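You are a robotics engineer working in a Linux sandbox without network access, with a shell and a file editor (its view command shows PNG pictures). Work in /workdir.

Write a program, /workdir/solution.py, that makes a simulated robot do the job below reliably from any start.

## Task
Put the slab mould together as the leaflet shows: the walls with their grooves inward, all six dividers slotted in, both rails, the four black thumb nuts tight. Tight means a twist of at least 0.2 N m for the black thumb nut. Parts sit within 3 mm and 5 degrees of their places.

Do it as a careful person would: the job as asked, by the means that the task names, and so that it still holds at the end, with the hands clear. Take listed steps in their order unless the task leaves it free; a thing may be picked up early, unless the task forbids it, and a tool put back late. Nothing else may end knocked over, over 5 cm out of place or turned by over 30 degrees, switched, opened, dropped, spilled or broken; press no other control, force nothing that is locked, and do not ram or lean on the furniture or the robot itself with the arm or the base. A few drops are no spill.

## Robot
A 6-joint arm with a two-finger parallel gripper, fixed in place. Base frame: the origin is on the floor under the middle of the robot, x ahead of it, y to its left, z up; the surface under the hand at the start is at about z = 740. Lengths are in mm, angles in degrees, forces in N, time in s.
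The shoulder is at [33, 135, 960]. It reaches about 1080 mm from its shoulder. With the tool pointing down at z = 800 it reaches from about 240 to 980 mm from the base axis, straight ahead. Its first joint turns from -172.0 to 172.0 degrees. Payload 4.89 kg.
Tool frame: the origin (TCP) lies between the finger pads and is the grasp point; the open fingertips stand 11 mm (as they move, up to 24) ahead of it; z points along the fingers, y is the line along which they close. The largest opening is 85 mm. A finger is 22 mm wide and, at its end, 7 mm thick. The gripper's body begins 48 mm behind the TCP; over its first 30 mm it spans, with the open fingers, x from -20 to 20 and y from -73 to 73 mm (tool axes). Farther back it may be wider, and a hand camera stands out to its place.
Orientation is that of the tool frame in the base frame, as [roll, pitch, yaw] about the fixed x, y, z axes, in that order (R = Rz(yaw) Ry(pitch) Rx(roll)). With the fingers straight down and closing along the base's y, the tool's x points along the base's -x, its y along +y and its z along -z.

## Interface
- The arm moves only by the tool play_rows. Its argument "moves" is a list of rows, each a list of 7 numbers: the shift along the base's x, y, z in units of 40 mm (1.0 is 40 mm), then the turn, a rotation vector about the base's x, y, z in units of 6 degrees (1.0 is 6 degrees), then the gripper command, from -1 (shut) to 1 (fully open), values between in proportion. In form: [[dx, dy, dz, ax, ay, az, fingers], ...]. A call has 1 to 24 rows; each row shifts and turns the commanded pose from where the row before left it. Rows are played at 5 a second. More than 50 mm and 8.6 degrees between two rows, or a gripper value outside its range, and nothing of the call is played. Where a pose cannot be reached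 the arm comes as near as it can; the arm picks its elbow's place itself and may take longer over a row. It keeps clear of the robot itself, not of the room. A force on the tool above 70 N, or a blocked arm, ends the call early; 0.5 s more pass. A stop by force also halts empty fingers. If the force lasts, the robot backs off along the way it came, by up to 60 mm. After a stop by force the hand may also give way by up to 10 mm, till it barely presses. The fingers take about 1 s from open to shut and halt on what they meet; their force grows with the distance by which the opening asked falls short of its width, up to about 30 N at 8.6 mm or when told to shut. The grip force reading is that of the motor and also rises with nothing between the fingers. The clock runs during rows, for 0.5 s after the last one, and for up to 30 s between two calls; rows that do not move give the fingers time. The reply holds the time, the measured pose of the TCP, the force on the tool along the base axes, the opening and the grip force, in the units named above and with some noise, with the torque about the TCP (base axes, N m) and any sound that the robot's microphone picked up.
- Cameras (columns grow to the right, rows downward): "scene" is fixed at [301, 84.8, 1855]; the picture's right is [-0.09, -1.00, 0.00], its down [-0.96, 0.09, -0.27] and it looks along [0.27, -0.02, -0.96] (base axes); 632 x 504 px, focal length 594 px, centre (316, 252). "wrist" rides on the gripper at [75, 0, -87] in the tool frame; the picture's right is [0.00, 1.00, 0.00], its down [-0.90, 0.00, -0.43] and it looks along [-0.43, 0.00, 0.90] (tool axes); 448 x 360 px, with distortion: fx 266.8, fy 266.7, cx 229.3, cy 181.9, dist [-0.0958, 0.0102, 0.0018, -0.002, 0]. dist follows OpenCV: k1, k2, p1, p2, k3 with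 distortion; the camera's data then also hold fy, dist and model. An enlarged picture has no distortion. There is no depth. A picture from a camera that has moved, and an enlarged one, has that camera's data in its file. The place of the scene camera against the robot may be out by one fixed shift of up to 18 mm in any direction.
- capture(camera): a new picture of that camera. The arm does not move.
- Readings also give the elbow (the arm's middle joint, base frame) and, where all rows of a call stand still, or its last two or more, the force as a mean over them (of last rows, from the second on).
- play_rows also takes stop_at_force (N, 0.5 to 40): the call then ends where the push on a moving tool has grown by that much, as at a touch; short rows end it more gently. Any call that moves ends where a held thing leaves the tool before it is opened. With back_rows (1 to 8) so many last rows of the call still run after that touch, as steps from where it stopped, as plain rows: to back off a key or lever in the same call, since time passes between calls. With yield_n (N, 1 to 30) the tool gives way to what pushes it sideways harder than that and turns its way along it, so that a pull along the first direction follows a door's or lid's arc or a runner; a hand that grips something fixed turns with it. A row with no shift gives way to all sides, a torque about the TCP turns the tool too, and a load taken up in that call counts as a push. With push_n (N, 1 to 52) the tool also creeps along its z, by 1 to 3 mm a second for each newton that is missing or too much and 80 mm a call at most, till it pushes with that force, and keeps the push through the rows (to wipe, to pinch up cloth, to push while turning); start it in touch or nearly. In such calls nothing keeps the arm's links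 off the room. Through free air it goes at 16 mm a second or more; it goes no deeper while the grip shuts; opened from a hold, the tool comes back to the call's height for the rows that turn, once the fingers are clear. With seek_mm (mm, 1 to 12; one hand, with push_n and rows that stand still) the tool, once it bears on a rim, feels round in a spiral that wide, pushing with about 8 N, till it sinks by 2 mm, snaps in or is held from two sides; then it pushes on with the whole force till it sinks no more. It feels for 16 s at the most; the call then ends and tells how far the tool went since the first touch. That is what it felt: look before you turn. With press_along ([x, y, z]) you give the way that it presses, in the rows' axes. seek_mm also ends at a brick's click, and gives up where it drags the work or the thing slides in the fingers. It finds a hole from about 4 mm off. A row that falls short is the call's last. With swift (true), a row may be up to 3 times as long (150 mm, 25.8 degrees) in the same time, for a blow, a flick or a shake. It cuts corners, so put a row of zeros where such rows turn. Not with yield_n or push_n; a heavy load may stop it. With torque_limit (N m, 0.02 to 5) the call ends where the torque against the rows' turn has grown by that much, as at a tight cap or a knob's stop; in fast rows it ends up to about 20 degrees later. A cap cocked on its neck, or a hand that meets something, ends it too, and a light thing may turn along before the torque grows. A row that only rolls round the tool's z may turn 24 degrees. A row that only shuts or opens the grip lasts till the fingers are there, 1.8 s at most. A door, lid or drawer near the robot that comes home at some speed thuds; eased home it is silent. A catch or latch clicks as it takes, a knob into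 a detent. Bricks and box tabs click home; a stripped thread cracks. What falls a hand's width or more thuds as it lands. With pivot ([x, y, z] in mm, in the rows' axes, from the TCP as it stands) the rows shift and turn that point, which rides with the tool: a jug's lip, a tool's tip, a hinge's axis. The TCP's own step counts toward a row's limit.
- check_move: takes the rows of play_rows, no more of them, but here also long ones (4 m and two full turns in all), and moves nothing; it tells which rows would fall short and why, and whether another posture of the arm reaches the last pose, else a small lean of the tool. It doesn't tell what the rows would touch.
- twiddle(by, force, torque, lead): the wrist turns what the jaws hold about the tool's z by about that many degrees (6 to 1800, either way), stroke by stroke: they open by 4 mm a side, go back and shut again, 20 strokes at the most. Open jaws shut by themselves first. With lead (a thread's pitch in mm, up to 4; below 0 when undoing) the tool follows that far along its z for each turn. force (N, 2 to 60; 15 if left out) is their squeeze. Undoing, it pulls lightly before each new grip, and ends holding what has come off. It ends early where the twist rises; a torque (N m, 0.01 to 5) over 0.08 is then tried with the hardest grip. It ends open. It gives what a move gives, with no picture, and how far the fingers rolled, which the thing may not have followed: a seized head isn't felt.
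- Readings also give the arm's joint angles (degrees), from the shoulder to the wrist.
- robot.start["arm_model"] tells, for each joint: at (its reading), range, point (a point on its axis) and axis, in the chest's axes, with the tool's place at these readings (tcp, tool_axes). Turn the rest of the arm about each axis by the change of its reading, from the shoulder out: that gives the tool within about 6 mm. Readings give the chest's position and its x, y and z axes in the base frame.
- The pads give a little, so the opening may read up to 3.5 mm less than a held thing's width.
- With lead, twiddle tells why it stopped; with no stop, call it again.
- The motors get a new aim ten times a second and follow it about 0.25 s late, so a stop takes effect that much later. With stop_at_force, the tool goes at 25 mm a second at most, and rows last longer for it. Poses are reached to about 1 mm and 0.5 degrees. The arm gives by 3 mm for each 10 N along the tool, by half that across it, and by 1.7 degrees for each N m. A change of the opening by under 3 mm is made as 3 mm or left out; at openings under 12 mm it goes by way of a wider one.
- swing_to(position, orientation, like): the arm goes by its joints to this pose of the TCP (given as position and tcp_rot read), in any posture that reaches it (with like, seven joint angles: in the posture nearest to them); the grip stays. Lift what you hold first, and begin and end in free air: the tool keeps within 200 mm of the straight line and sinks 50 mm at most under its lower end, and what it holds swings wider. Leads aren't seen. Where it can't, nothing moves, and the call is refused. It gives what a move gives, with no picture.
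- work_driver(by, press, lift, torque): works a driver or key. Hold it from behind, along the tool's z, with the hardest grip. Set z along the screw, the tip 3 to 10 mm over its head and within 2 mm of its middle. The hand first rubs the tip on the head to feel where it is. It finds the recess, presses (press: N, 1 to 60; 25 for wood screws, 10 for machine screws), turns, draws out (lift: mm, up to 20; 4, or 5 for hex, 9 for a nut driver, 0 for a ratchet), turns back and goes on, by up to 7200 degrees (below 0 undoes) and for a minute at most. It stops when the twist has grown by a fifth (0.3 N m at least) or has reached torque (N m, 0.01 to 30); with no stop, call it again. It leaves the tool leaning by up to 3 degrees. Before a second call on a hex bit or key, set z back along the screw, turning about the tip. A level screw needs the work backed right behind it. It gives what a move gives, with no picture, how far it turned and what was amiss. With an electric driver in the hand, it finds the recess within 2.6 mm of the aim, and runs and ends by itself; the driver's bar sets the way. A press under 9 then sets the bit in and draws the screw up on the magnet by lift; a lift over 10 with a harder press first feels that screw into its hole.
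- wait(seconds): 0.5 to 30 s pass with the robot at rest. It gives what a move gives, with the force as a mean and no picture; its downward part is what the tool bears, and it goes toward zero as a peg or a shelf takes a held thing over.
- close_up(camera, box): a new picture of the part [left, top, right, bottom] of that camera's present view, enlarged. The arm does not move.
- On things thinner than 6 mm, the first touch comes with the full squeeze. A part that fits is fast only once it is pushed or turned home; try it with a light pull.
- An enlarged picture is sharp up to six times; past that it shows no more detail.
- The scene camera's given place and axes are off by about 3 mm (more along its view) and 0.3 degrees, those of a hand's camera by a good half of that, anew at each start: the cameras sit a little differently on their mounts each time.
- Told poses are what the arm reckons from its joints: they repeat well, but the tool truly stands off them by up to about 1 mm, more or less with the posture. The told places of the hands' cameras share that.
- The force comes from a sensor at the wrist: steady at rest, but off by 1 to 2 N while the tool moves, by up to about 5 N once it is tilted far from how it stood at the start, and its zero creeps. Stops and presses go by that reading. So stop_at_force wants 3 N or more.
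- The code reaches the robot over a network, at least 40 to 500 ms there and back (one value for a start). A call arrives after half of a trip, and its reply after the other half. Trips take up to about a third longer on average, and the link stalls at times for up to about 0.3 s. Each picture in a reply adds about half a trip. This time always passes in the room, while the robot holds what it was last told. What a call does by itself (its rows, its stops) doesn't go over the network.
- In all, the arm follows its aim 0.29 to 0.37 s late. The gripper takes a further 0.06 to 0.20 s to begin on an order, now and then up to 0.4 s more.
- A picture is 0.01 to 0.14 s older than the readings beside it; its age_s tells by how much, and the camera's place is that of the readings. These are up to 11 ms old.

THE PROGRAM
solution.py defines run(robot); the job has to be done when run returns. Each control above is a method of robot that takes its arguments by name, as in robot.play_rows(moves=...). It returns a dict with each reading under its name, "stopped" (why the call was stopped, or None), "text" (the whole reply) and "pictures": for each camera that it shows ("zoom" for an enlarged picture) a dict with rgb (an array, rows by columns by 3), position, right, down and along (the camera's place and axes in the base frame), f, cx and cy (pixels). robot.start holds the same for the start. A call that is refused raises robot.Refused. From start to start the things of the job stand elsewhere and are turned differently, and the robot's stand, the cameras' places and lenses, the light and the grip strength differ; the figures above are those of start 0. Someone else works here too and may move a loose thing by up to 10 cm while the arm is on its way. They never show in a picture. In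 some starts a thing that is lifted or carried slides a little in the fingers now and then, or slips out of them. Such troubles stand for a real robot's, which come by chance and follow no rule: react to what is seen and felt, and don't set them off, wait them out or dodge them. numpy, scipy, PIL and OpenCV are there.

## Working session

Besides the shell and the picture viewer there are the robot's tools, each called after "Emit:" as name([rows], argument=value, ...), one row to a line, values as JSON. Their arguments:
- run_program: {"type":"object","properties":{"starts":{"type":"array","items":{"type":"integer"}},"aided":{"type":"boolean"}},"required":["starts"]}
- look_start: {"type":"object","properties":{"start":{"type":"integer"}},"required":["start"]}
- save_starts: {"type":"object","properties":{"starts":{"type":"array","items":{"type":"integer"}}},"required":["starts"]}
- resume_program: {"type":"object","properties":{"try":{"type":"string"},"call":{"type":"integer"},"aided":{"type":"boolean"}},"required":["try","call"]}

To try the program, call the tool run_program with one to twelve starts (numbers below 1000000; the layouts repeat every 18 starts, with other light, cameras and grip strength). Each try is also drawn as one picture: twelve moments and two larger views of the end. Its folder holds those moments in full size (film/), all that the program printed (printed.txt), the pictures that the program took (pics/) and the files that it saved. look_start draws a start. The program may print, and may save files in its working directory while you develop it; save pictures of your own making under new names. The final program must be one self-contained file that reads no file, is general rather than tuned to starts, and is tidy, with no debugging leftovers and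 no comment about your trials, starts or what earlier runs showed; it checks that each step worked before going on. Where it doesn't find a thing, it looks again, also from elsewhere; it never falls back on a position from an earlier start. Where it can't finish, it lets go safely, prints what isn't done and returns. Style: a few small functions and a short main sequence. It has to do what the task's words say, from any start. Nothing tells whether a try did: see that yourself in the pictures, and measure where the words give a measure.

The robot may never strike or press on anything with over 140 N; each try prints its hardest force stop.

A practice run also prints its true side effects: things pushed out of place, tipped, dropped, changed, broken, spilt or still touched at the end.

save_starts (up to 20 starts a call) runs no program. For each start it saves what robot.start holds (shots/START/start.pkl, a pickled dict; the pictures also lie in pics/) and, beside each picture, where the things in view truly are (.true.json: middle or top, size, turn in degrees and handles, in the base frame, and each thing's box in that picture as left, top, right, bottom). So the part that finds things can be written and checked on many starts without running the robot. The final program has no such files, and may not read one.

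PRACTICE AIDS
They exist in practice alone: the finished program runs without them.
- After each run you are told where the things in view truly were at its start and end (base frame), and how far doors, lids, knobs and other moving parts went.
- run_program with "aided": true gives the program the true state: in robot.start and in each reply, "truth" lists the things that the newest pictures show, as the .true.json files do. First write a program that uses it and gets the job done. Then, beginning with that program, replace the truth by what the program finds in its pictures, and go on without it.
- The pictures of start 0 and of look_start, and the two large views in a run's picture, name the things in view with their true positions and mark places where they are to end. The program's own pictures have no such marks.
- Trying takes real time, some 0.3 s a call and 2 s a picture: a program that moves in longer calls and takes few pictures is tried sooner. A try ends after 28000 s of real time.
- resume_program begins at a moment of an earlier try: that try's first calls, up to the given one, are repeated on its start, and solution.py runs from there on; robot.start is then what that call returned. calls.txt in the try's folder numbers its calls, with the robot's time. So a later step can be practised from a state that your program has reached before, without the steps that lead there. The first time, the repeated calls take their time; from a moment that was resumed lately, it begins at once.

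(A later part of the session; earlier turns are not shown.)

```bash
cd /workdir && ls -la . src tmp && cat build.sh && wc -l src/*.py
```

```text
.:
total 124
drwxr-xr-x 10 agent agent  4096 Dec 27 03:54 .
drwxr-xr-x 22 root  root   4096 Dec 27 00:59 ..
drwxr-xr-x  2 agent agent  4096 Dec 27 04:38 __pycache__
drwxr-xr-x  5 agent agent  4096 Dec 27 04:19 bak
-rwxr-xr-x  1 agent agent   152 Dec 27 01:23 build.sh
drwxr-xr-x  2 agent agent  4096 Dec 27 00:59 pics
drwxr-xr-x 77 agent agent  4096 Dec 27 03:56 runs
drwxr-xr-x 28 agent agent  4096 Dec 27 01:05 shots
-rw-r--r--  1 agent agent 73497 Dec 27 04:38 solution.py
drwxr-xr-x  2 agent agent  4096 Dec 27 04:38 src
drwxr-xr-x  3 agent agent  4096 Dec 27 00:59 start0
drwxr-xr-x  2 agent agent  4096 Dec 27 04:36 tmp

src:
total 140
drwxr-xr-x  2 agent agent  4096 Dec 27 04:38 .
drwxr-xr-x 10 agent agent  4096 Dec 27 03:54 ..
-rw-r--r--  1 agent agent  8018 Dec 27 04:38 a_geom.py
-rw-r--r--  1 agent agent 10675 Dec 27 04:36 b_vision.py
-rw-r--r--  1 agent agent  8771 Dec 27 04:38 c_arm.py
-rw-r--r--  1 agent agent  4710 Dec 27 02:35 d_survey.py
-rw-r--r--  1 agent agent  6739 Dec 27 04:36 d_tumbled.py
-rw-r--r--  1 agent agent   759 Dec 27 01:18 dbg_draw.py
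-rw-r--r--  1 agent agent  3426 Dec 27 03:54 dbg_drop.py
-rw-r--r--  1 agent agent   675 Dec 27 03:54 dbg_log.py
-rw-r--r--  1 agent agent    16 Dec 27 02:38 dbg_nonut.py
-rw-r--r--  1 agent agent   876 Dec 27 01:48 dbg_nut.py
-rw-r--r--  1 agent agent   542 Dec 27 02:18 dbg_rec1.py
-rw-r--r--  1 agent agent  3044 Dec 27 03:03 dbg_slide.py
-rw-r--r--  1 agent agent  1442 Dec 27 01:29 dbg_steps.py
-rw-r--r--  1 agent agent  3982 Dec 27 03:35 dbg_topple.py
-rw-r--r--  1 agent agent   812 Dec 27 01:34 dbg_truth.py
-rw-r--r--  1 agent agent  5772 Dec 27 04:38 e_plan.py
-rw-r--r--  1 agent agent 12547 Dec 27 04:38 f_bench.py
-rw-r--r--  1 agent agent  9795 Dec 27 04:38 g_hand.py
-rw-r--r--  1 agent agent  6470 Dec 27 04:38 h_job.py

tmp:
total 9192
drwxr-xr-x  2 agent agent    4096 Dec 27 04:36 .
drwxr-xr-x 10 agent agent    4096 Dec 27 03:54 ..
-rw-r--r--  1 agent agent  184791 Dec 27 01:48 a.jpg
-rw-r--r--  1 agent agent 1097850 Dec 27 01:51 a.png
-rw-r--r--  1 agent agent 1977232 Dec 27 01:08 b.png
-rw-r--r--  1 agent agent    2019 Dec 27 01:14 ba.py
-rw-r--r--  1 agent agent     910 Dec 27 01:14 ba2.py
-rw-r--r--  1 agent agent    1292 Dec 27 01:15 ba3.py
-rw-r--r--  1 agent agent    1191 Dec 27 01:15 ba4.py
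-rw-r--r--  1 agent agent    1208 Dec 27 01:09 col.py
-rw-r--r--  1 agent agent     749 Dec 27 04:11 dl.py
-rw-r--r--  1 agent agent    1485 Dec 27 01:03 ex_lib.py
-rw-r--r--  1 agent agent   15174 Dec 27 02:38 f_job_old.py
-rw-r--r--  1 agent agent    7593 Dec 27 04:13 fa.py
-rw-r--r--  1 agent agent    3381 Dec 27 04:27 fb.py
-rw-r--r--  1 agent agent     624 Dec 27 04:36 fc.py
-rw-r--r--  1 agent agent    1469 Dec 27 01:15 fix4.pkl
-rw-r--r--  1 agent agent    1634 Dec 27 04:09 lg.py
-rw-r--r--  1 agent agent     757 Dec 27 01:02 lst.py
-rw-r--r--  1 agent agent  257240 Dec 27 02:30 m.png
-rw-r--r--  1 agent agent  768465 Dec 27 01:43 m0.png
-rw-r--r--  1 agent agent 2879691 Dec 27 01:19 m1.png
-rw-r--r--  1 agent agent  210550 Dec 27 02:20 m2.png
-rw-r--r--  1 agent agent    1862 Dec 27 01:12 metro.py
-rw-r--r--  1 agent agent     604 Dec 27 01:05 mm.py
-rw-r--r--  1 agent agent     723 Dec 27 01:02 mont.py
-rw-r--r--  1 agent agent  197270 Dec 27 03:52 o.jpg
-rw-r--r--  1 agent agent 1643651 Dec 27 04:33 o.png
-rw-r--r--  1 agent agent     763 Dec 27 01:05 o1.py
-rw-r--r--  1 agent agent     972 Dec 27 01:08 o2.py
-rw-r--r--  1 agent agent    1215 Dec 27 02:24 rec.py
-rw-r--r--  1 agent agent     973 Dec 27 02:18 s1.py
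-rw-r--r--  1 agent agent    1523 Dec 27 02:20 s2.py
-rw-r--r--  1 agent agent    1669 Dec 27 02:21 s3.py
-rw-r--r--  1 agent agent     928 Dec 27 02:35 s4.py
-rw-r--r--  1 agent agent     656 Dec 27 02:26 s5.py
-rw-r--r--  1 agent agent     283 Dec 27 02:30 s6.py
-rw-r--r--  1 agent agent     622 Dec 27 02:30 s7.py
-rw-r--r--  1 agent agent     633 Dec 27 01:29 st.py
-rw-r--r--  1 agent agent     981 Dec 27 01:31 st2.py
-rw-r--r--  1 agent agent    1073 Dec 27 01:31 st3.py
-rw-r--r--  1 agent agent     832 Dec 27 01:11 t1.py
-rw-r--r--  1 agent agent     862 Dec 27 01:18 t2.py
-rw-r--r--  1 agent agent     440 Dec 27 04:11 v1.py
-rw-r--r--  1 agent agent    1297 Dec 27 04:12 v2.py
-rw-r--r--  1 agent agent     917 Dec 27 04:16 v3.py
-rw-r--r--  1 agent agent    1698 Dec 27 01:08 vis.py
#!/bin/bash
# usage: build.sh [dbg files...]
cd /workdir; cat src/[a-z]_*.py "$@" > solution.py; python3 -m py_compile solution.py && wc -l solution.py
  175 src/a_geom.py
  214 src/b_vision.py
  183 src/c_arm.py
   82 src/d_survey.py
  113 src/d_tumbled.py
   16 src/dbg_draw.py
   53 src/dbg_drop.py
   17 src/dbg_log.py
    3 src/dbg_nonut.py
   20 src/dbg_nut.py
   16 src/dbg_rec1.py
   50 src/dbg_slide.py
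   31 src/dbg_steps.py
   45 src/dbg_topple.py
   19 src/dbg_truth.py
  121 src/e_plan.py
  220 src/f_bench.py
  176 src/g_hand.py
  126 src/h_job.py
 1680 total
```

```bash
cd /workdir && cat src/a_geom.py src/b_vision.py src/c_arm.py
```

```text
import itertools
from contextlib import suppress
from functools import cache
from typing import NamedTuple

import cv2
import numpy as np
from scipy.optimize import least_squares
from scipy.spatial.transform import Rotation

TABLE = 740.0           # height of the bench
FLOOR = TABLE + 19.5    # height of the mould's floor
STUD_X, STUD_Y, STUD_TOP = 116.0, 93.5, 68.5


class Trouble(Exception):
    """A step went wrong in a way that calls for another look."""


class Stuck(Exception):
    """The job can't go on."""


# ---------------------------------------------------------------- poses

def pose(x=0.0, y=0.0, z=0.0, yaw=0.0, pitch=0.0, roll=0.0):
    T = np.eye(4)
    T[:3, :3] = Rotation.from_euler('xyz', [roll, pitch, yaw], degrees=True).as_matrix()
    T[:3, 3] = x, y, z
    return T


def twist(d):
    """The pose for a shift (mm) and a rotation vector (degrees), or a pose for each row of them."""
    T = np.tile(np.eye(4), d.shape[:-1] + (1, 1))
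    T[..., :3, :3], T[..., :3, 3] = Rotation.from_rotvec(d[..., 3:], degrees=True).as_matrix(), d[..., :3]
    return T


def untwist(T):
    return np.r_[T[:3, 3], Rotation.from_matrix(T[:3, :3]).as_rotvec(degrees=True)]


def apply(T, points):
    return np.asarray(points, float) @ T[:3, :3].T + T[:3, 3]


def bearing_of(v):
    return np.degrees(np.arctan2(v[1], v[0]))


def yaw_of(T):
    return bearing_of(T[:2, 0])


def level(T, z):
    return pose(*T[:2, 3], z, yaw_of(T))


def unit(v):
    return v / np.maximum(np.linalg.norm(v, axis=-1, keepdims=True), 1e-9)


def wrap(angle):
    return (angle + 180.0) % 360.0 - 180.0


def tilt_of(T):
    return np.degrees(np.arccos(np.clip(T[2, 2], -1, 1)))


def grid_over(box, step=np.inf):
    axes = [np.linspace(a, b, int((b - a) / step) + 2) for a, b in zip(*box)]
    return np.array(list(itertools.product(*axes)))


inv, norm = np.linalg.inv, np.linalg.norm


# ---------------------------------------------------------------- the parts

class Shape:
    """A kind of part. Its origin is the middle of its top, x its length, +y its grooved side.

    cuts are (x, width) of grooves `deep` into the +y side, or of slots from height slot[0] to slot[1].
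    colour is (warmth, greenness, weight of brightness); rest is the height of its top as laid out.
    hold is where it is best gripped: how far off its middle, and how far down the fingertips reach.
    """

    def __init__(self, name, size, colour, rest, hold=None, cuts=(), deep=0.0, slot=None, holes=(), bevel=0.0):
        self.name, self.size, self.colour, self.rest = name, np.array(size, float), colour, rest
        self.hold, self.cuts, self.deep, self.bevel = hold, cuts, deep, bevel
        a, b, h = size[0] / 2, size[1] / 2, size[2]
        ends = [-a] + [x + s * w / 2 for x, w in cuts for s in (-1, 1)] + [a]
        boxes = [[(x0, -b, -h), (x1, b, 0)] for x0, x1 in zip(ends[::2], ends[1::2])]
        if cuts:
            low, high = slot or (-h, 0)
            boxes.append([(-a, -b, low), (a, b - deep, high)])
        self.boxes, self.hull = np.array(boxes, float), np.array([[(-a, -b, -h), (a, b, 0)]])
        self.cores = self.boxes + np.array([[bevel] * 3, [-bevel] * 3])
        self.edges = np.vstack([box_edges(*core) for core in self.cores])
        marks = [ring(x, y, r, -1) for x, y, r in holes]
        if deep or (slot and slot[1] < 0):
            for x, w in cuts:
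                for s in (-1, 1):
                    marks.append(line((x + s * w / 2, b - (deep or 2 * b) + 1, 0), (x + s * w / 2, b - 1, 0),
                                      (-s, 0, 0), 0.5))
        self.marks = np.vstack(marks) if marks else np.zeros((0, 9))
        spots = ([(b - k, 0) for k in (1.5, 2.5, 3.5)] if deep or not slot else
                 [(0, z) for z in np.linspace(2, 18, 5) * (1 if slot[1] == 0 else -1) - h * (slot[1] == 0)])
        self.hollows = np.array([(x + dx, y, z) for x, _ in cuts for dx in (-1, 0, 1) for y, z in spots])


def line(p, q, outward=(0, 0, 0), step=2.0):
    """Rows of (point, tangent, outward direction) along a line."""
    p, q = np.array(p, float), np.array(q, float)
    n = int(np.clip(norm(q - p) / step, 5, 70))
    points = p + (np.arange(n)[:, None] + 1) / (n + 1) * (q - p)
    return np.hstack([points, np.tile(np.r_[unit(q - p), outward], (n, 1))])


def ring(x, y, r, sign):
    a = np.radians(np.arange(0, 360, 15 if sign < 0 else 5))
    c, s, o = np.cos(a), np.sin(a), np.zeros(len(a))
    return np.stack([x + r * c, y + r * s, o, -s, c, o, sign * c, sign * s, o], 1)


def box_edges(low, high):
    corners = list(itertools.product(*zip(low, high)))
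    return np.vstack([line(p, q, step=2.0 if p[0] != q[0] or p[2] != q[2] else 0.7)
                      for p, q in itertools.combinations(corners, 2) if np.sum(np.not_equal(p, q)) == 1])


WOOD = (0.48, 0.08, 1.0)
BASE = Shape('base', (290, 230, 0.6), (-0.025, 0.045, 3.0), FLOOR)
LONG_WALL = Shape('long wall', (264, 24, 45), WOOD, TABLE + 45, (34, 29), [(-STUD_X, 17.2), (STUD_X, 17.2)],
                  deep=5, holes=[(-STUD_X, -2.5, 3.65), (STUD_X, -2.5, 3.65)])
END_WALL = Shape('end wall', (166, 16, 45), WOOD, TABLE + 45, (0, 29), [(-27, 5.2), (27, 5.2)], deep=5, bevel=1.0)
LONG_DIVIDER = Shape('long divider', (223.4, 4, 44), (-0.55, 0.035, 1.0), TABLE + 51, (0, 21),
                     [(x, 6.5) for x in (-66, -22, 22, 66)], slot=(-44, -23), bevel=0.5)
CROSS_DIVIDER = Shape('cross divider', (155.6, 4, 44), (-0.01, -0.01, 3.0), TABLE + 51, (0, 21),
                      [(-27, 5), (27, 5)], slot=(-21, 0), bevel=0.5)
RAIL = Shape('rail', (212, 20, 9), (0.68, 0.01, 0.0), TABLE + 21, (10, 7.5),
             holes=[(-STUD_Y, 0, 3.85), (STUD_Y, 0, 3.85)], bevel=0.4)
NUT = Shape('thumb nut', (25, 25, 16), (-0.02, -0.01, -2.0), TABLE + 16, (0, 14))
LEAFLET = Shape('leaflet', (420, 20, 0.6), (0.0, 0.0, 3.0), TABLE)
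SEAM = Shape('foot of the side wall', (640, 14, 0.6), (0.0, 0.0, -10.0), TABLE)
RIM = Shape('long wall in its place', LONG_WALL.size, WOOD, FLOOR + 45)
WALLS, DIVIDERS = (LONG_WALL, END_WALL), (LONG_DIVIDER, CROSS_DIVIDER)
CORNERS = [(sx * STUD_X, sy * STUD_Y) for sx, sy in ((1, 1), (-1, -1), (1, -1), (-1, 1))]
BASE_BOXES = np.array([[(-145, -115, -20), (145, 115, 0)]] +
                      [[(x - 3, y - 3, 0), (x + 3, y + 3, STUD_TOP)] for x, y in CORNERS])
CELL_BOXES = np.array([[(-STUD_X, -STUD_Y, 0), (STUD_X, STUD_Y, 45)]])

# A leaflet's frame: the middle of its foot, with y to the back. It leans back, here as a flight of steps.
BOARD_BOXES = np.array([[(-213, 10 * k - 3, 0), (213, 150, 19 * (k + 1))] for k in range(14)])
FRONT_BOXES = np.array([[(-2000, -2000, 0), (2000, -560, 50)]])  # where the bench ends
TABLE_BOXES = np.array([[(-2000, -2000, -50), (2000, 2000, 0)]])

# The stretch of rack or rest under each part that is laid out on one.
STAND_BOXES = {shape: np.array([[(-x, -y, 0), (x, y, z)]]) for shape, x, y, z in
               ((LONG_DIVIDER, 55, 20, 20), (CROSS_DIVIDER, 55, 20, 20), (RAIL, 65, 30, 12))}

# The room's frame: the bench's far left corner. The walls, room for switches on them, and the next workplace's leaflet.
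ROOM_BOXES = np.array([[(0, 0, 0), (2000, 500, 900)], [(-500, -2000, 0), (0, 500, 900)], [(0, -2000, 290), (16, 0, 900)],
                       *(BOARD_BOXES + (1228, -190, 0))])
WORK_BOXES = np.array([[(x, y - 100, 0), (x + 100, y, 0)] for x in range(10, 1100, 100) for y in range(-30, -900, -100)])

# The leaflet's steps: the part, its seats on the base, what it slots into, and how far down it slides.
STEPS = [(LONG_WALL, [pose(0, -91, 45), pose(0, 91, 45, 180)], None, STUD_TOP),
         (END_WALL, [pose(s * STUD_X, 0, 45, s * 90) for s in (-1, 1)], LONG_WALL, 45.0),
         (LONG_DIVIDER, [pose(0, y, 44) for y in (-27, 27)], END_WALL, 45.0),
         (CROSS_DIVIDER, [pose(x, 0, 44, 90) for x in (-22, 22, -66, 66)], LONG_DIVIDER, 45.0),
         (RAIL, [pose(s * STUD_X, 0, 54, 90) for s in (-1, 1)], None, STUD_TOP - 45),
         (NUT, [pose(x, y, 70) for x, y in CORNERS], None, STUD_TOP - 54)]


# ---------------------------------------------------------------- pictures

def tones(rgb):
    """Brightness, warmth and greenness on a log scale, which leaves the last two alone under shade."""
    r, g, b = np.moveaxis(np.log(rgb + 4.0), -1, 0)
    return np.stack([(r + g + b) / 3, r - b, g - (r + b) / 2], -1)


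def grey_of(views):
    """The tones of the grey bench, which is most of what is light and smooth in wide pictures."""
    t = tones(cv2.blur(np.vstack([view.rgb for view in views]), (5, 5)))
    rough = cv2.morphologyEx(t[..., 0], cv2.MORPH_GRADIENT, np.ones((15, 15)))
    return np.median(t[(rough < np.median(rough)) & (t[..., 0] > np.median(t[..., 0]) - 0.4)], 0)


def likeness(shape, t):
    """How much tones (taken against grey) look like that part; only differences of this matter."""
    warm, green, weight = shape.colour
    return weight * t[..., 0] - np.hypot((t[..., 1] - warm) / 0.2, (t[..., 2] - green) / 0.035)


class View:
    """A picture with its camera; `fix` corrects the told place of that camera."""

    def __init__(self, picture, grey, fix):
        self.rgb, self.grey, self.fix = picture['rgb'].astype(np.float32), grey, fix
        self.told = pose(*picture['position'])
        axes = np.column_stack([picture[k] for k in ('right', 'down', 'along')])
        self.told[:3, :3] = Rotation.from_matrix(axes).as_matrix()
        self.f, self.centre = picture['f'], np.array([picture['cx'], picture['cy']]) - 0.5
        self.size = np.array(self.rgb.shape[1::-1])

    @property
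    def pose(self):
        return self.told @ self.fix

    @property
    def horizon(self):
        """The first row that the fingers can reach into."""
        return max(int(self.centre[1] + 0.12 * self.f), 0)

    def project(self, points):
        p = apply(inv(self.pose), points)
        return p[..., :2] / np.maximum(p[..., 2:], 1.0) * self.f + self.centre

    def inside(self, uv, margin=0.0):
        return ((uv >= margin) & (uv <= self.size - 1 - margin)).all(-1)

    def sample(self, uv, image=None):
        uv = uv.astype(np.float32)
        return cv2.remap(self.rgb if image is None else image, uv[..., 0], uv[..., 1], cv2.INTER_LINEAR,
                         borderMode=cv2.BORDER_REPLICATE)


def reach_of_rays(boxes, T, eye, points, grow=0.0):
    """Where each ray from the eye through a point first meets the boxes: 1 is at the point, inf a miss."""
    back = inv(T)
    origin = apply(back, eye)
    step = apply(back, points) - origin
    step[abs(step) < 1e-9] = 1e-9
    low = (boxes[:, None, 0] - grow - origin) / step
    high = (boxes[:, None, 1] + grow - origin) / step
    enter, leave = np.minimum(low, high).max(-1), np.maximum(low, high).min(-1)
    return np.where((enter < leave) & (leave > 0), enter, np.inf).min(0)


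def outline(shape, eye):
    """Rows of (point, tangent, outward) along the edges of a part that show from the eye, all in its frame."""
    if shape is NUT:
        rim = ring(0, 0, shape.size[0] / 2 + 0.3, 1)
        rim[:, 2] = np.where(((eye - rim[:, :3]) * rim[:, 6:]).sum(1) > 0, -10.3, -0.8)
        return rim
    points, tangents = shape.edges[:, :3], shape.edges[:, 3:6]
    across = unit(np.cross(tangents, points - eye))
    found = [shape.marks] if eye[2] > 0 else []
    for out in (across, -across):
        clear = [np.isinf(reach_of_rays(shape.cores, np.eye(4), eye, points + d * out))
                 for d in (0.05, shape.bevel + 1.0, -0.05)]
        found.append(np.hstack([points + shape.bevel * out, tangents, out])[clear[0] & clear[1] & ~clear[2]])
    return np.vstack(found)


def showing(pieces, T, eye, blockers):
    """For each (shape, place) of a group at T: the shape and its unhidden outline in the group's frame."""
    for shape, place in pieces:
        rows = outline(shape, apply(inv(T @ place), eye))
        rows = np.hstack([apply(place, rows[:, :3]), rows[:, 3:6] @ place[:3, :3].T, rows[:, 6:] @ place[:3, :3].T])
        others = [(s.boxes, T @ p) for s, p in pieces if p is not place and s is not BASE]
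        for boxes, where in list(blockers) + others:
            rows = rows[reach_of_rays(boxes, where, eye, apply(T, rows[:, :3]), 1.0) > 1.0]
        yield shape, rows


def alone(shape):
    return [(shape, np.eye(4))]


class Traces:
    """Colour profiles across the expected outline of a part in one view, and how edge-like each spot is."""

    def __init__(self, shape, rows, T, view, span):
        self.view, self.points, self.slack = view, rows[:, :3], 0.5 * (shape is NUT)
        self.uv = view.project(apply(T, self.points))
        along, out = (view.project(apply(T, self.points + 0.1 * rows[:, k:k + 3])) - self.uv for k in (3, 6))
        along = unit(along)
        self.normal = unit(out - along * (out * along).sum(1, keepdims=True))
        self.mm = apply(inv(view.pose) @ T, self.points)[:, 2] / view.f
        self.half = int(np.clip(span / np.median(self.mm), 3, 200)) + 6
        grid = self.uv[:, None] + np.arange(-self.half, self.half + 1)[:, None] * self.normal[:, None]
        self.rgb = np.mean([view.sample(grid + k * along[:, None]) for k in (-2, -1, 0, 1, 2)], 0)
        like = likeness(shape, tones(self.rgb) - view.grey).astype(np.float32)
        step = cv2.filter2D(like, -1, np.float32([[1, 2, 1, 0, -1, -2, -1]]) / 4, borderType=cv2.BORDER_REPLICATE)
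        self.step = np.maximum(step, 0) * view.inside(grid, 2)

    def offsets(self, T):
        """How far (px) the outline would lie outward of the traces' middles with the part at T."""
        return ((self.view.project(apply(T, self.points)) - self.uv) * self.normal).sum(1)

    def slopes(self, T):
        return (np.stack([self.offsets(T @ nudge) for nudge in NUDGES], 1) - self.offsets(T)[:, None]) / 0.05

    def pick(self, T, span):
        """The best edge within span (mm) of the outline at T: its offset (px) and its weight."""
        k, rows = np.arange(2 * self.half + 1), np.arange(len(self.uv))[:, None]
        away = (k - self.half - self.offsets(T)[:, None]) / np.maximum(span / self.mm, 1.5)[:, None]
        peaks = self.step >= cv2.dilate(self.step, np.ones((1, 3)))
        merit = np.minimum(self.step, 2.0) * peaks * np.exp(-0.5 * away ** 2) * (abs(away) < 2)
        best = 5 + merit[:, 5:-5].argmax(1)[:, None]
        near = self.rgb[rows, best + np.arange(-4, 5)]
        contrast = unit(near[:, 1:3].mean(1) - near[:, -3:-1].mean(1))
        fall = np.maximum(-np.diff((near * contrast[:, None]).sum(-1)), 0) * [0.3, 0.8, 1, 1, 1, 1, 0.8, 0.3]
        fine = (fall ** 2 * np.arange(-3.5, 4)).sum(1) / ((fall ** 2).sum(1) + 1e-6)
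        strength = self.step[rows, best][:, 0] * (merit[rows, best][:, 0] > 0)
        return best[:, 0] - self.half + fine, np.clip((strength - 0.25) / 0.5, 0, 1)


NUDGES = [twist(0.05 * d) for d in np.eye(6)]


def traces_of(pieces, T, views, blockers, span):
    """The views are all taken from one place."""
    traces = []
    for shape, rows in showing(pieces, T, views[0].pose[:3, 3], blockers) if views else ():
        for view in views:
            seen = rows[view.inside(view.project(apply(T, rows[:, :3])), 4)]
            if len(seen):
                traces.append(Traces(shape, seen, T, view, span))
    return traces


def lattice(*ranges):
    return np.array(list(itertools.product(*[np.linspace(-r, r, 15) if r else [0.0] for r in ranges])))


def search(pieces, T, views, blockers, steps):
    """The pose, one of those twists away from T, whose outline lies best on edges."""
    ranges = abs(steps).max(0)
    lever = np.radians(ranges[3:].max()) * pieces[0][0].size[0] / 2
    traces = traces_of(pieces, T, views, blockers, ranges[:3].max() + lever)
    score = -0.01 * norm(steps / np.maximum(ranges, 1e-9), axis=1) * (1 + sum(len(t.points) for t in traces))
    for t in traces:
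        blur = max(0.7, ranges[:3].max() / 14 / np.median(t.mm))
        wide = cv2.dilate(np.minimum(t.step, 1.5), np.ones((1, 2 * int(blur) + 1)))
        wide = cv2.GaussianBlur(wide, (2 * int(2 * blur) + 1, 1), blur)
        at = np.clip(np.rint(steps @ t.slopes(T).T).astype(int) + t.half, 0, 2 * t.half)
        score = score + wide[np.arange(len(wide)), at].sum(1)
    return T @ twist(steps[score.argmax()])


def fit(pieces, T, views, blockers, sigma):
    """Settles T on the edges, held to where it began by sigma. Gives the pose and the share of edge found."""
    prior, sigma, share = T, np.array(sigma, float), 0.0
    for spans in ((1.5, 1.0, 0.6), (0.5, 0.35, 0.25)):
        traces = traces_of(pieces, T, views, blockers, 2 * spans[0])
        for span in spans if traces else ():
            H = np.diag(1 / sigma ** 2)
            g = -H @ untwist(inv(prior) @ T)
            hits = []
            for t in traces:
                at, weight = t.pick(T, span + t.slack)
                miss, J = at - t.offsets(T), t.slopes(T)
                scale = np.maximum((span + 2 * t.slack) / t.mm, 0.6)
                w = weight / (1 + (miss / scale) ** 2) ** 2 / np.maximum(0.25 / t.mm, 1.0) ** 2
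                H, g = H + J.T @ (J * w[:, None]), g + J.T @ (w * miss)
                hits.append((weight > 0.3) & (abs(miss) < np.maximum((0.4 + t.slack) / t.mm, 1.0)))
            T, share = T @ twist(np.linalg.solve(H, g)), np.concatenate(hits).mean()
    return T, share


def find(pieces, T, views, blockers, reach, sigma):
    """Finds a group that lies level within reach (mm) of T. Gives its pose and the share of edge found."""
    turn = 0.0 if pieces[0][0] is NUT else 50.0 / pieces[0][0].size[0]
    for r in (reach, reach / 4) if reach > 4 else (reach,):
        T = search(pieces, T, views, blockers, lattice(r, r, 0, 0, 0, r * turn * 2))
    return fit(pieces, T, views, blockers, sigma)


def find_slid(shape, T, tcp, views, blockers):
    """Finds a part that was gripped at T. When it slides between the pads it sinks, and tips toward its heavy end."""
    off = 0.0 if shape is NUT else apply(inv(T), tcp)[0]
    tip = -off / (off ** 2 + 28 ** 2)
    way = np.array([tip * shape.hold[1] / 2, 0, -1, 0, np.degrees(tip), 0])
    for low, high in ((0, 13), (-2, 2)):
        T = search(alone(shape), T, views, blockers, np.linspace(low, high, 21)[:, None] * way)
    return fit(alone(shape), T, views, blockers, (0.7, 0.3, 1, 0.02, 0.01 + abs(off) / 25, 0.003 if shape is NUT else 0.3))


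def filled(shape, T, views):
    """How much like the part itself its cuts look. Of two ways round, the right one gives less."""
    points = apply(T, shape.hollows)
    seen = [view.sample(uv[None])[0, view.inside(uv, 2)] for view in views for uv in [view.project(points)]]
    return likeness(shape, tones(np.vstack(seen)) - views[0].grey).mean()


# ---------------------------------------------------------------- arm and hand camera

def downward(x, y, z, yaw):
    """The tool pointing down, with its x (the camera's side) toward yaw."""
    return pose(x, y, z, yaw, 0, 180)


def raised(T, dz):
    return pose(z=dz) @ T


def tip_of(opening):
    """How far the fingertips stand ahead of the TCP."""
    return 24.3 - 57.0 * (1 - np.sqrt(1 - ((opening / 2 - 5) / 57.0) ** 2))


def hand_boxes(opening):
    """The fingers and the hand's body as boxes in the tool's frame; the last one is the camera."""
    y, z = opening / 2, tip_of(opening)
    finger = np.array([[(-11, y, z - 15), (11, y + 8, z)], [(-12, y, z - 40), (12, y + 14, z - 15)],
                       [(-20, y - 2, z - 52), (20, y + 30, z - 34)], [(-20, y - 2, -80), (20, 73, z - 48)]])
    body = [[(-20, -40, -80), (20, 40, -48)], [(-68, -45, -160), (45, 45, -68)], [(45, -18, -125), (98, 18, -66)]]
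    return np.vstack([finger, np.sort(finger * [1, -1, 1], axis=1), body])


class Arm:
    def __init__(self, robot):
        self.robot, self.opening, self.bias = robot, 85.0, np.zeros(3)
        self.read(robot.start)
        self.lens = robot.start['pictures']['wrist']
        self.grey, self.fix = np.zeros(3), np.eye(4)
        self.mount = inv(self.pose) @ View(self.lens, self.grey, self.fix).told
        self.foot = np.add(robot.start['arm_model']['point'][0], robot.start['chest position'])

    def ask(self, control, **arguments):
        try:
            return getattr(self.robot, control)(**arguments)
        except self.robot.Refused as refusal:
            raise Trouble(str(refusal)) from None

    def read(self, reply):
        self.state, self.pose = reply, pose(*(reply['position'] + self.bias), *reply['tcp_rot'][::-1])
        return not reply['stopped']

    def joints(self, T):
        """For the tool at T: the first and last joint's angle, the wrist's middle and the forearm's end."""
        wrist = apply(T, (0, 0, -242))
        x, y = (wrist - self.foot)[:2]
        first = np.arctan2(y, x) - np.arcsin(min(134.0 / np.hypot(x, y), 1.0))
        side = np.array([-np.sin(first), np.cos(first), 0.0])
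        out = unit(np.cross(T[:3, 2], side))
        last = np.arctan2(out @ T[:3, 1], -out @ T[:3, 0])
        return np.degrees(first), np.degrees(last), wrist, wrist - 100 * out - 134 * side

    def wrist(self, T):
        """Points along the middle of the wrist's three housings."""
        _, _, wrist, forearm = self.joints(T)
        return np.vstack([np.linspace(apply(T, (0, 0, -150)), apply(T, (0, 0, -260)), 4), np.linspace(wrist, forearm, 5)])

    def reaches(self, T):
        _, last, _, forearm = self.joints(T)
        return abs(last) < 168 and 130 < norm(forearm - self.foot) < 809

    def row(self, start, end):
        turn = Rotation.from_matrix(end[:3, :3] @ start[:3, :3].T).as_rotvec(degrees=True)
        return np.r_[(end[:3, 3] - start[:3, 3]) / 40, turn / 6, self.opening / 42.5 - 1]

    def rows(self, poses, step=35.0, turn=8.0):
        rows = []
        for start, end in zip([self.pose] + poses, poses):
            whole = self.row(start, end)
            n = int(np.ceil(max(norm(whole[:3]) * 40 / step, norm(whole[3:6]) * 6 / turn, 0.5)))
            rows += [np.r_[whole[:6] / n, whole[6]].tolist()] * n
        return rows

    def still(self, count):
        return [self.row(np.eye(4), np.eye(4)).tolist()] * count

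    def play(self, rows, **options):
        """Plays the rows; says whether all of them ran. Only the touch that was asked for may end them early."""
        for k in range(0, len(rows), 24):
            if not self.read(self.ask('play_rows', moves=rows[k:k + 24], **options)):
                if 'left the tool' in self.state['stopped'] or not options:
                    raise Trouble(self.state['stopped'].split(';')[0])
                return False
        return True

    def move(self, *poses, step=35.0, rest=2, **options):
        return self.play(self.rows(list(poses), step) + self.still(rest), **options)

    def feel(self, goal, step=3.0, force=5.0):
        """Goes slowly toward the goal until it touches something; says whether it came all the way."""
        return self.move(goal, step=step, rest=0, stop_at_force=force)

    @property
    def lowest(self):
        """The height of the lowest fingertip."""
        return apply(self.pose, [(x, 0, tip_of(self.state['grip_width'])) for x in (-11, 11)])[:, 2].min()

    def between(self, start, end):
        """Poses from start to end that turn the hand the way round that its last joint allows."""
        spins = [first + 180 - last for first, last, *_ in map(self.joints, (start, end))]
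        tilts = [untwist(T @ inv(downward(0, 0, 0, spin)))[3:] for T, spin in zip((start, end), spins)]
        count, poses = int(abs(spins[1] - spins[0]) // 45) + 1, []
        for k in np.arange(1, count + 1) / count:
            place, tilt, spin = (a + k * (b - a) for a, b in ((start[:3, 3], end[:3, 3]), tilts, spins))
            poses.append(twist(np.r_[place, tilt]) @ downward(0, 0, 0, spin))
        return poses

    def settle(self, goal):
        """Comes to the goal finely. Tiny steps aren't followed, so an axis that is off swings out and back."""
        for k in range(9):
            self.locate()
            miss = self.row(self.pose, goal)[:6]
            off = abs(miss * [40, 40, 40, 6, 6, 6]) > (0.24, 0.24, 0.8, 0.2, 0.2, 0.08)
            if not off.any() or k == 8:
                print('  settle', (miss * [40, 40, 40, 6, 6, 6]).round(2), k)  # dbg
                return
            swing, fingers = off * [0.07, 0.07, 0.07, 0.2, 0.2, 0.25], self.still(1)[0][6]
            out = swing + off * miss * (0.6 if k else 1.0)
            self.play([[*out, fingers], *self.still(1), [*-swing, fingers], *self.still(2)])

    def agree(self, pairs):
        """Makes readings and pictures tell the same tool pose, from pairs (pose read, camera's told pose)."""
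        A = np.vstack([np.hstack([T[:3, :3], np.eye(3)[:, :2]]) for T, _ in pairs])
        v = np.linalg.lstsq(A, np.concatenate([(told - T)[:3, 3] for T, told in pairs]), rcond=None)[0]
        self.mount[:3, :3] = Rotation.from_matrix([(inv(T) @ told)[:3, :3] for T, told in pairs]).mean().as_matrix()
        self.mount[:3, 3], self.bias = v[:3], self.bias + [*v[3:], 0]

    def grip(self, opening):
        self.opening = opening
        self.play(self.still(6))
        return self.state['grip_width']

    @property
    def camera(self):
        return self.pose @ self.mount @ self.fix

    def pixels(self, points):
        """Where points lie in the hand camera's own, distorted picture."""
        p = apply(inv(self.camera), points)
        xy = np.clip(p[:, :2] / np.maximum(p[:, 2:], 1.0), -1.5, 1.5)
        k1, k2 = self.lens.get('dist', (0, 0))[:2]
        r = (xy ** 2).sum(1, keepdims=True)
        return xy * (1 + k1 * r + k2 * r * r) * self.lens['f'] + [self.lens['cx'], self.lens['cy']]

    def picture(self, box=None):
        box = [0, 0, *self.lens['rgb'].shape[1::-1]] if box is None else [int(v) for v in box]
        view = View(self.ask('close_up', camera='wrist', box=box)['pictures']['zoom'], self.grey, self.fix)
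        self.pose = view.told @ inv(self.mount)
        return view

    def locate(self):
        """A picture tells the hand's pose more finely than a move's readings do."""
        self.picture([200, 160, 250, 200])

    def glance(self):
        """A wide picture, without the part that the fingers reach into."""
        view = self.picture()
        view.size[1], view.rgb = view.horizon, view.rgb[:view.horizon]
        return view

    def look(self, pieces, T, blockers, zoom=2.5, margin=12):
        """Enlarged pictures that between them cover what shows of a group of parts at T."""
        points = np.vstack([rows[:, :3] for _, rows in showing(pieces, T, self.camera[:3, 3], blockers)])
        size = np.array(self.lens['rgb'].shape[1::-1])
        uv, tile, views = self.pixels(apply(T, points)), size / zoom, []
        uv = uv[((uv > 2) & (uv < size - 2)).all(1)]
        if not len(uv):
            return views
        low, high = np.maximum(uv.min(0) - margin, 0), np.minimum(uv.max(0) + margin, size)
        counts = np.ceil((high - low) / tile).astype(int)
        for cell in itertools.product(*map(range, counts)):
            middle = low + (np.array(cell) + 0.5) * (high - low) / counts
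            corner = np.clip(middle - tile / 2, 0, size - tile)
            if (abs(uv - middle) < (high - low) / counts / 2).all(1).sum() >= 8:
                views.append(self.picture(np.r_[corner, corner + tile]))
        return views

    def fingers(self):
        return [(hand_boxes(self.state['grip_width'])[:-2], self.pose)]
```

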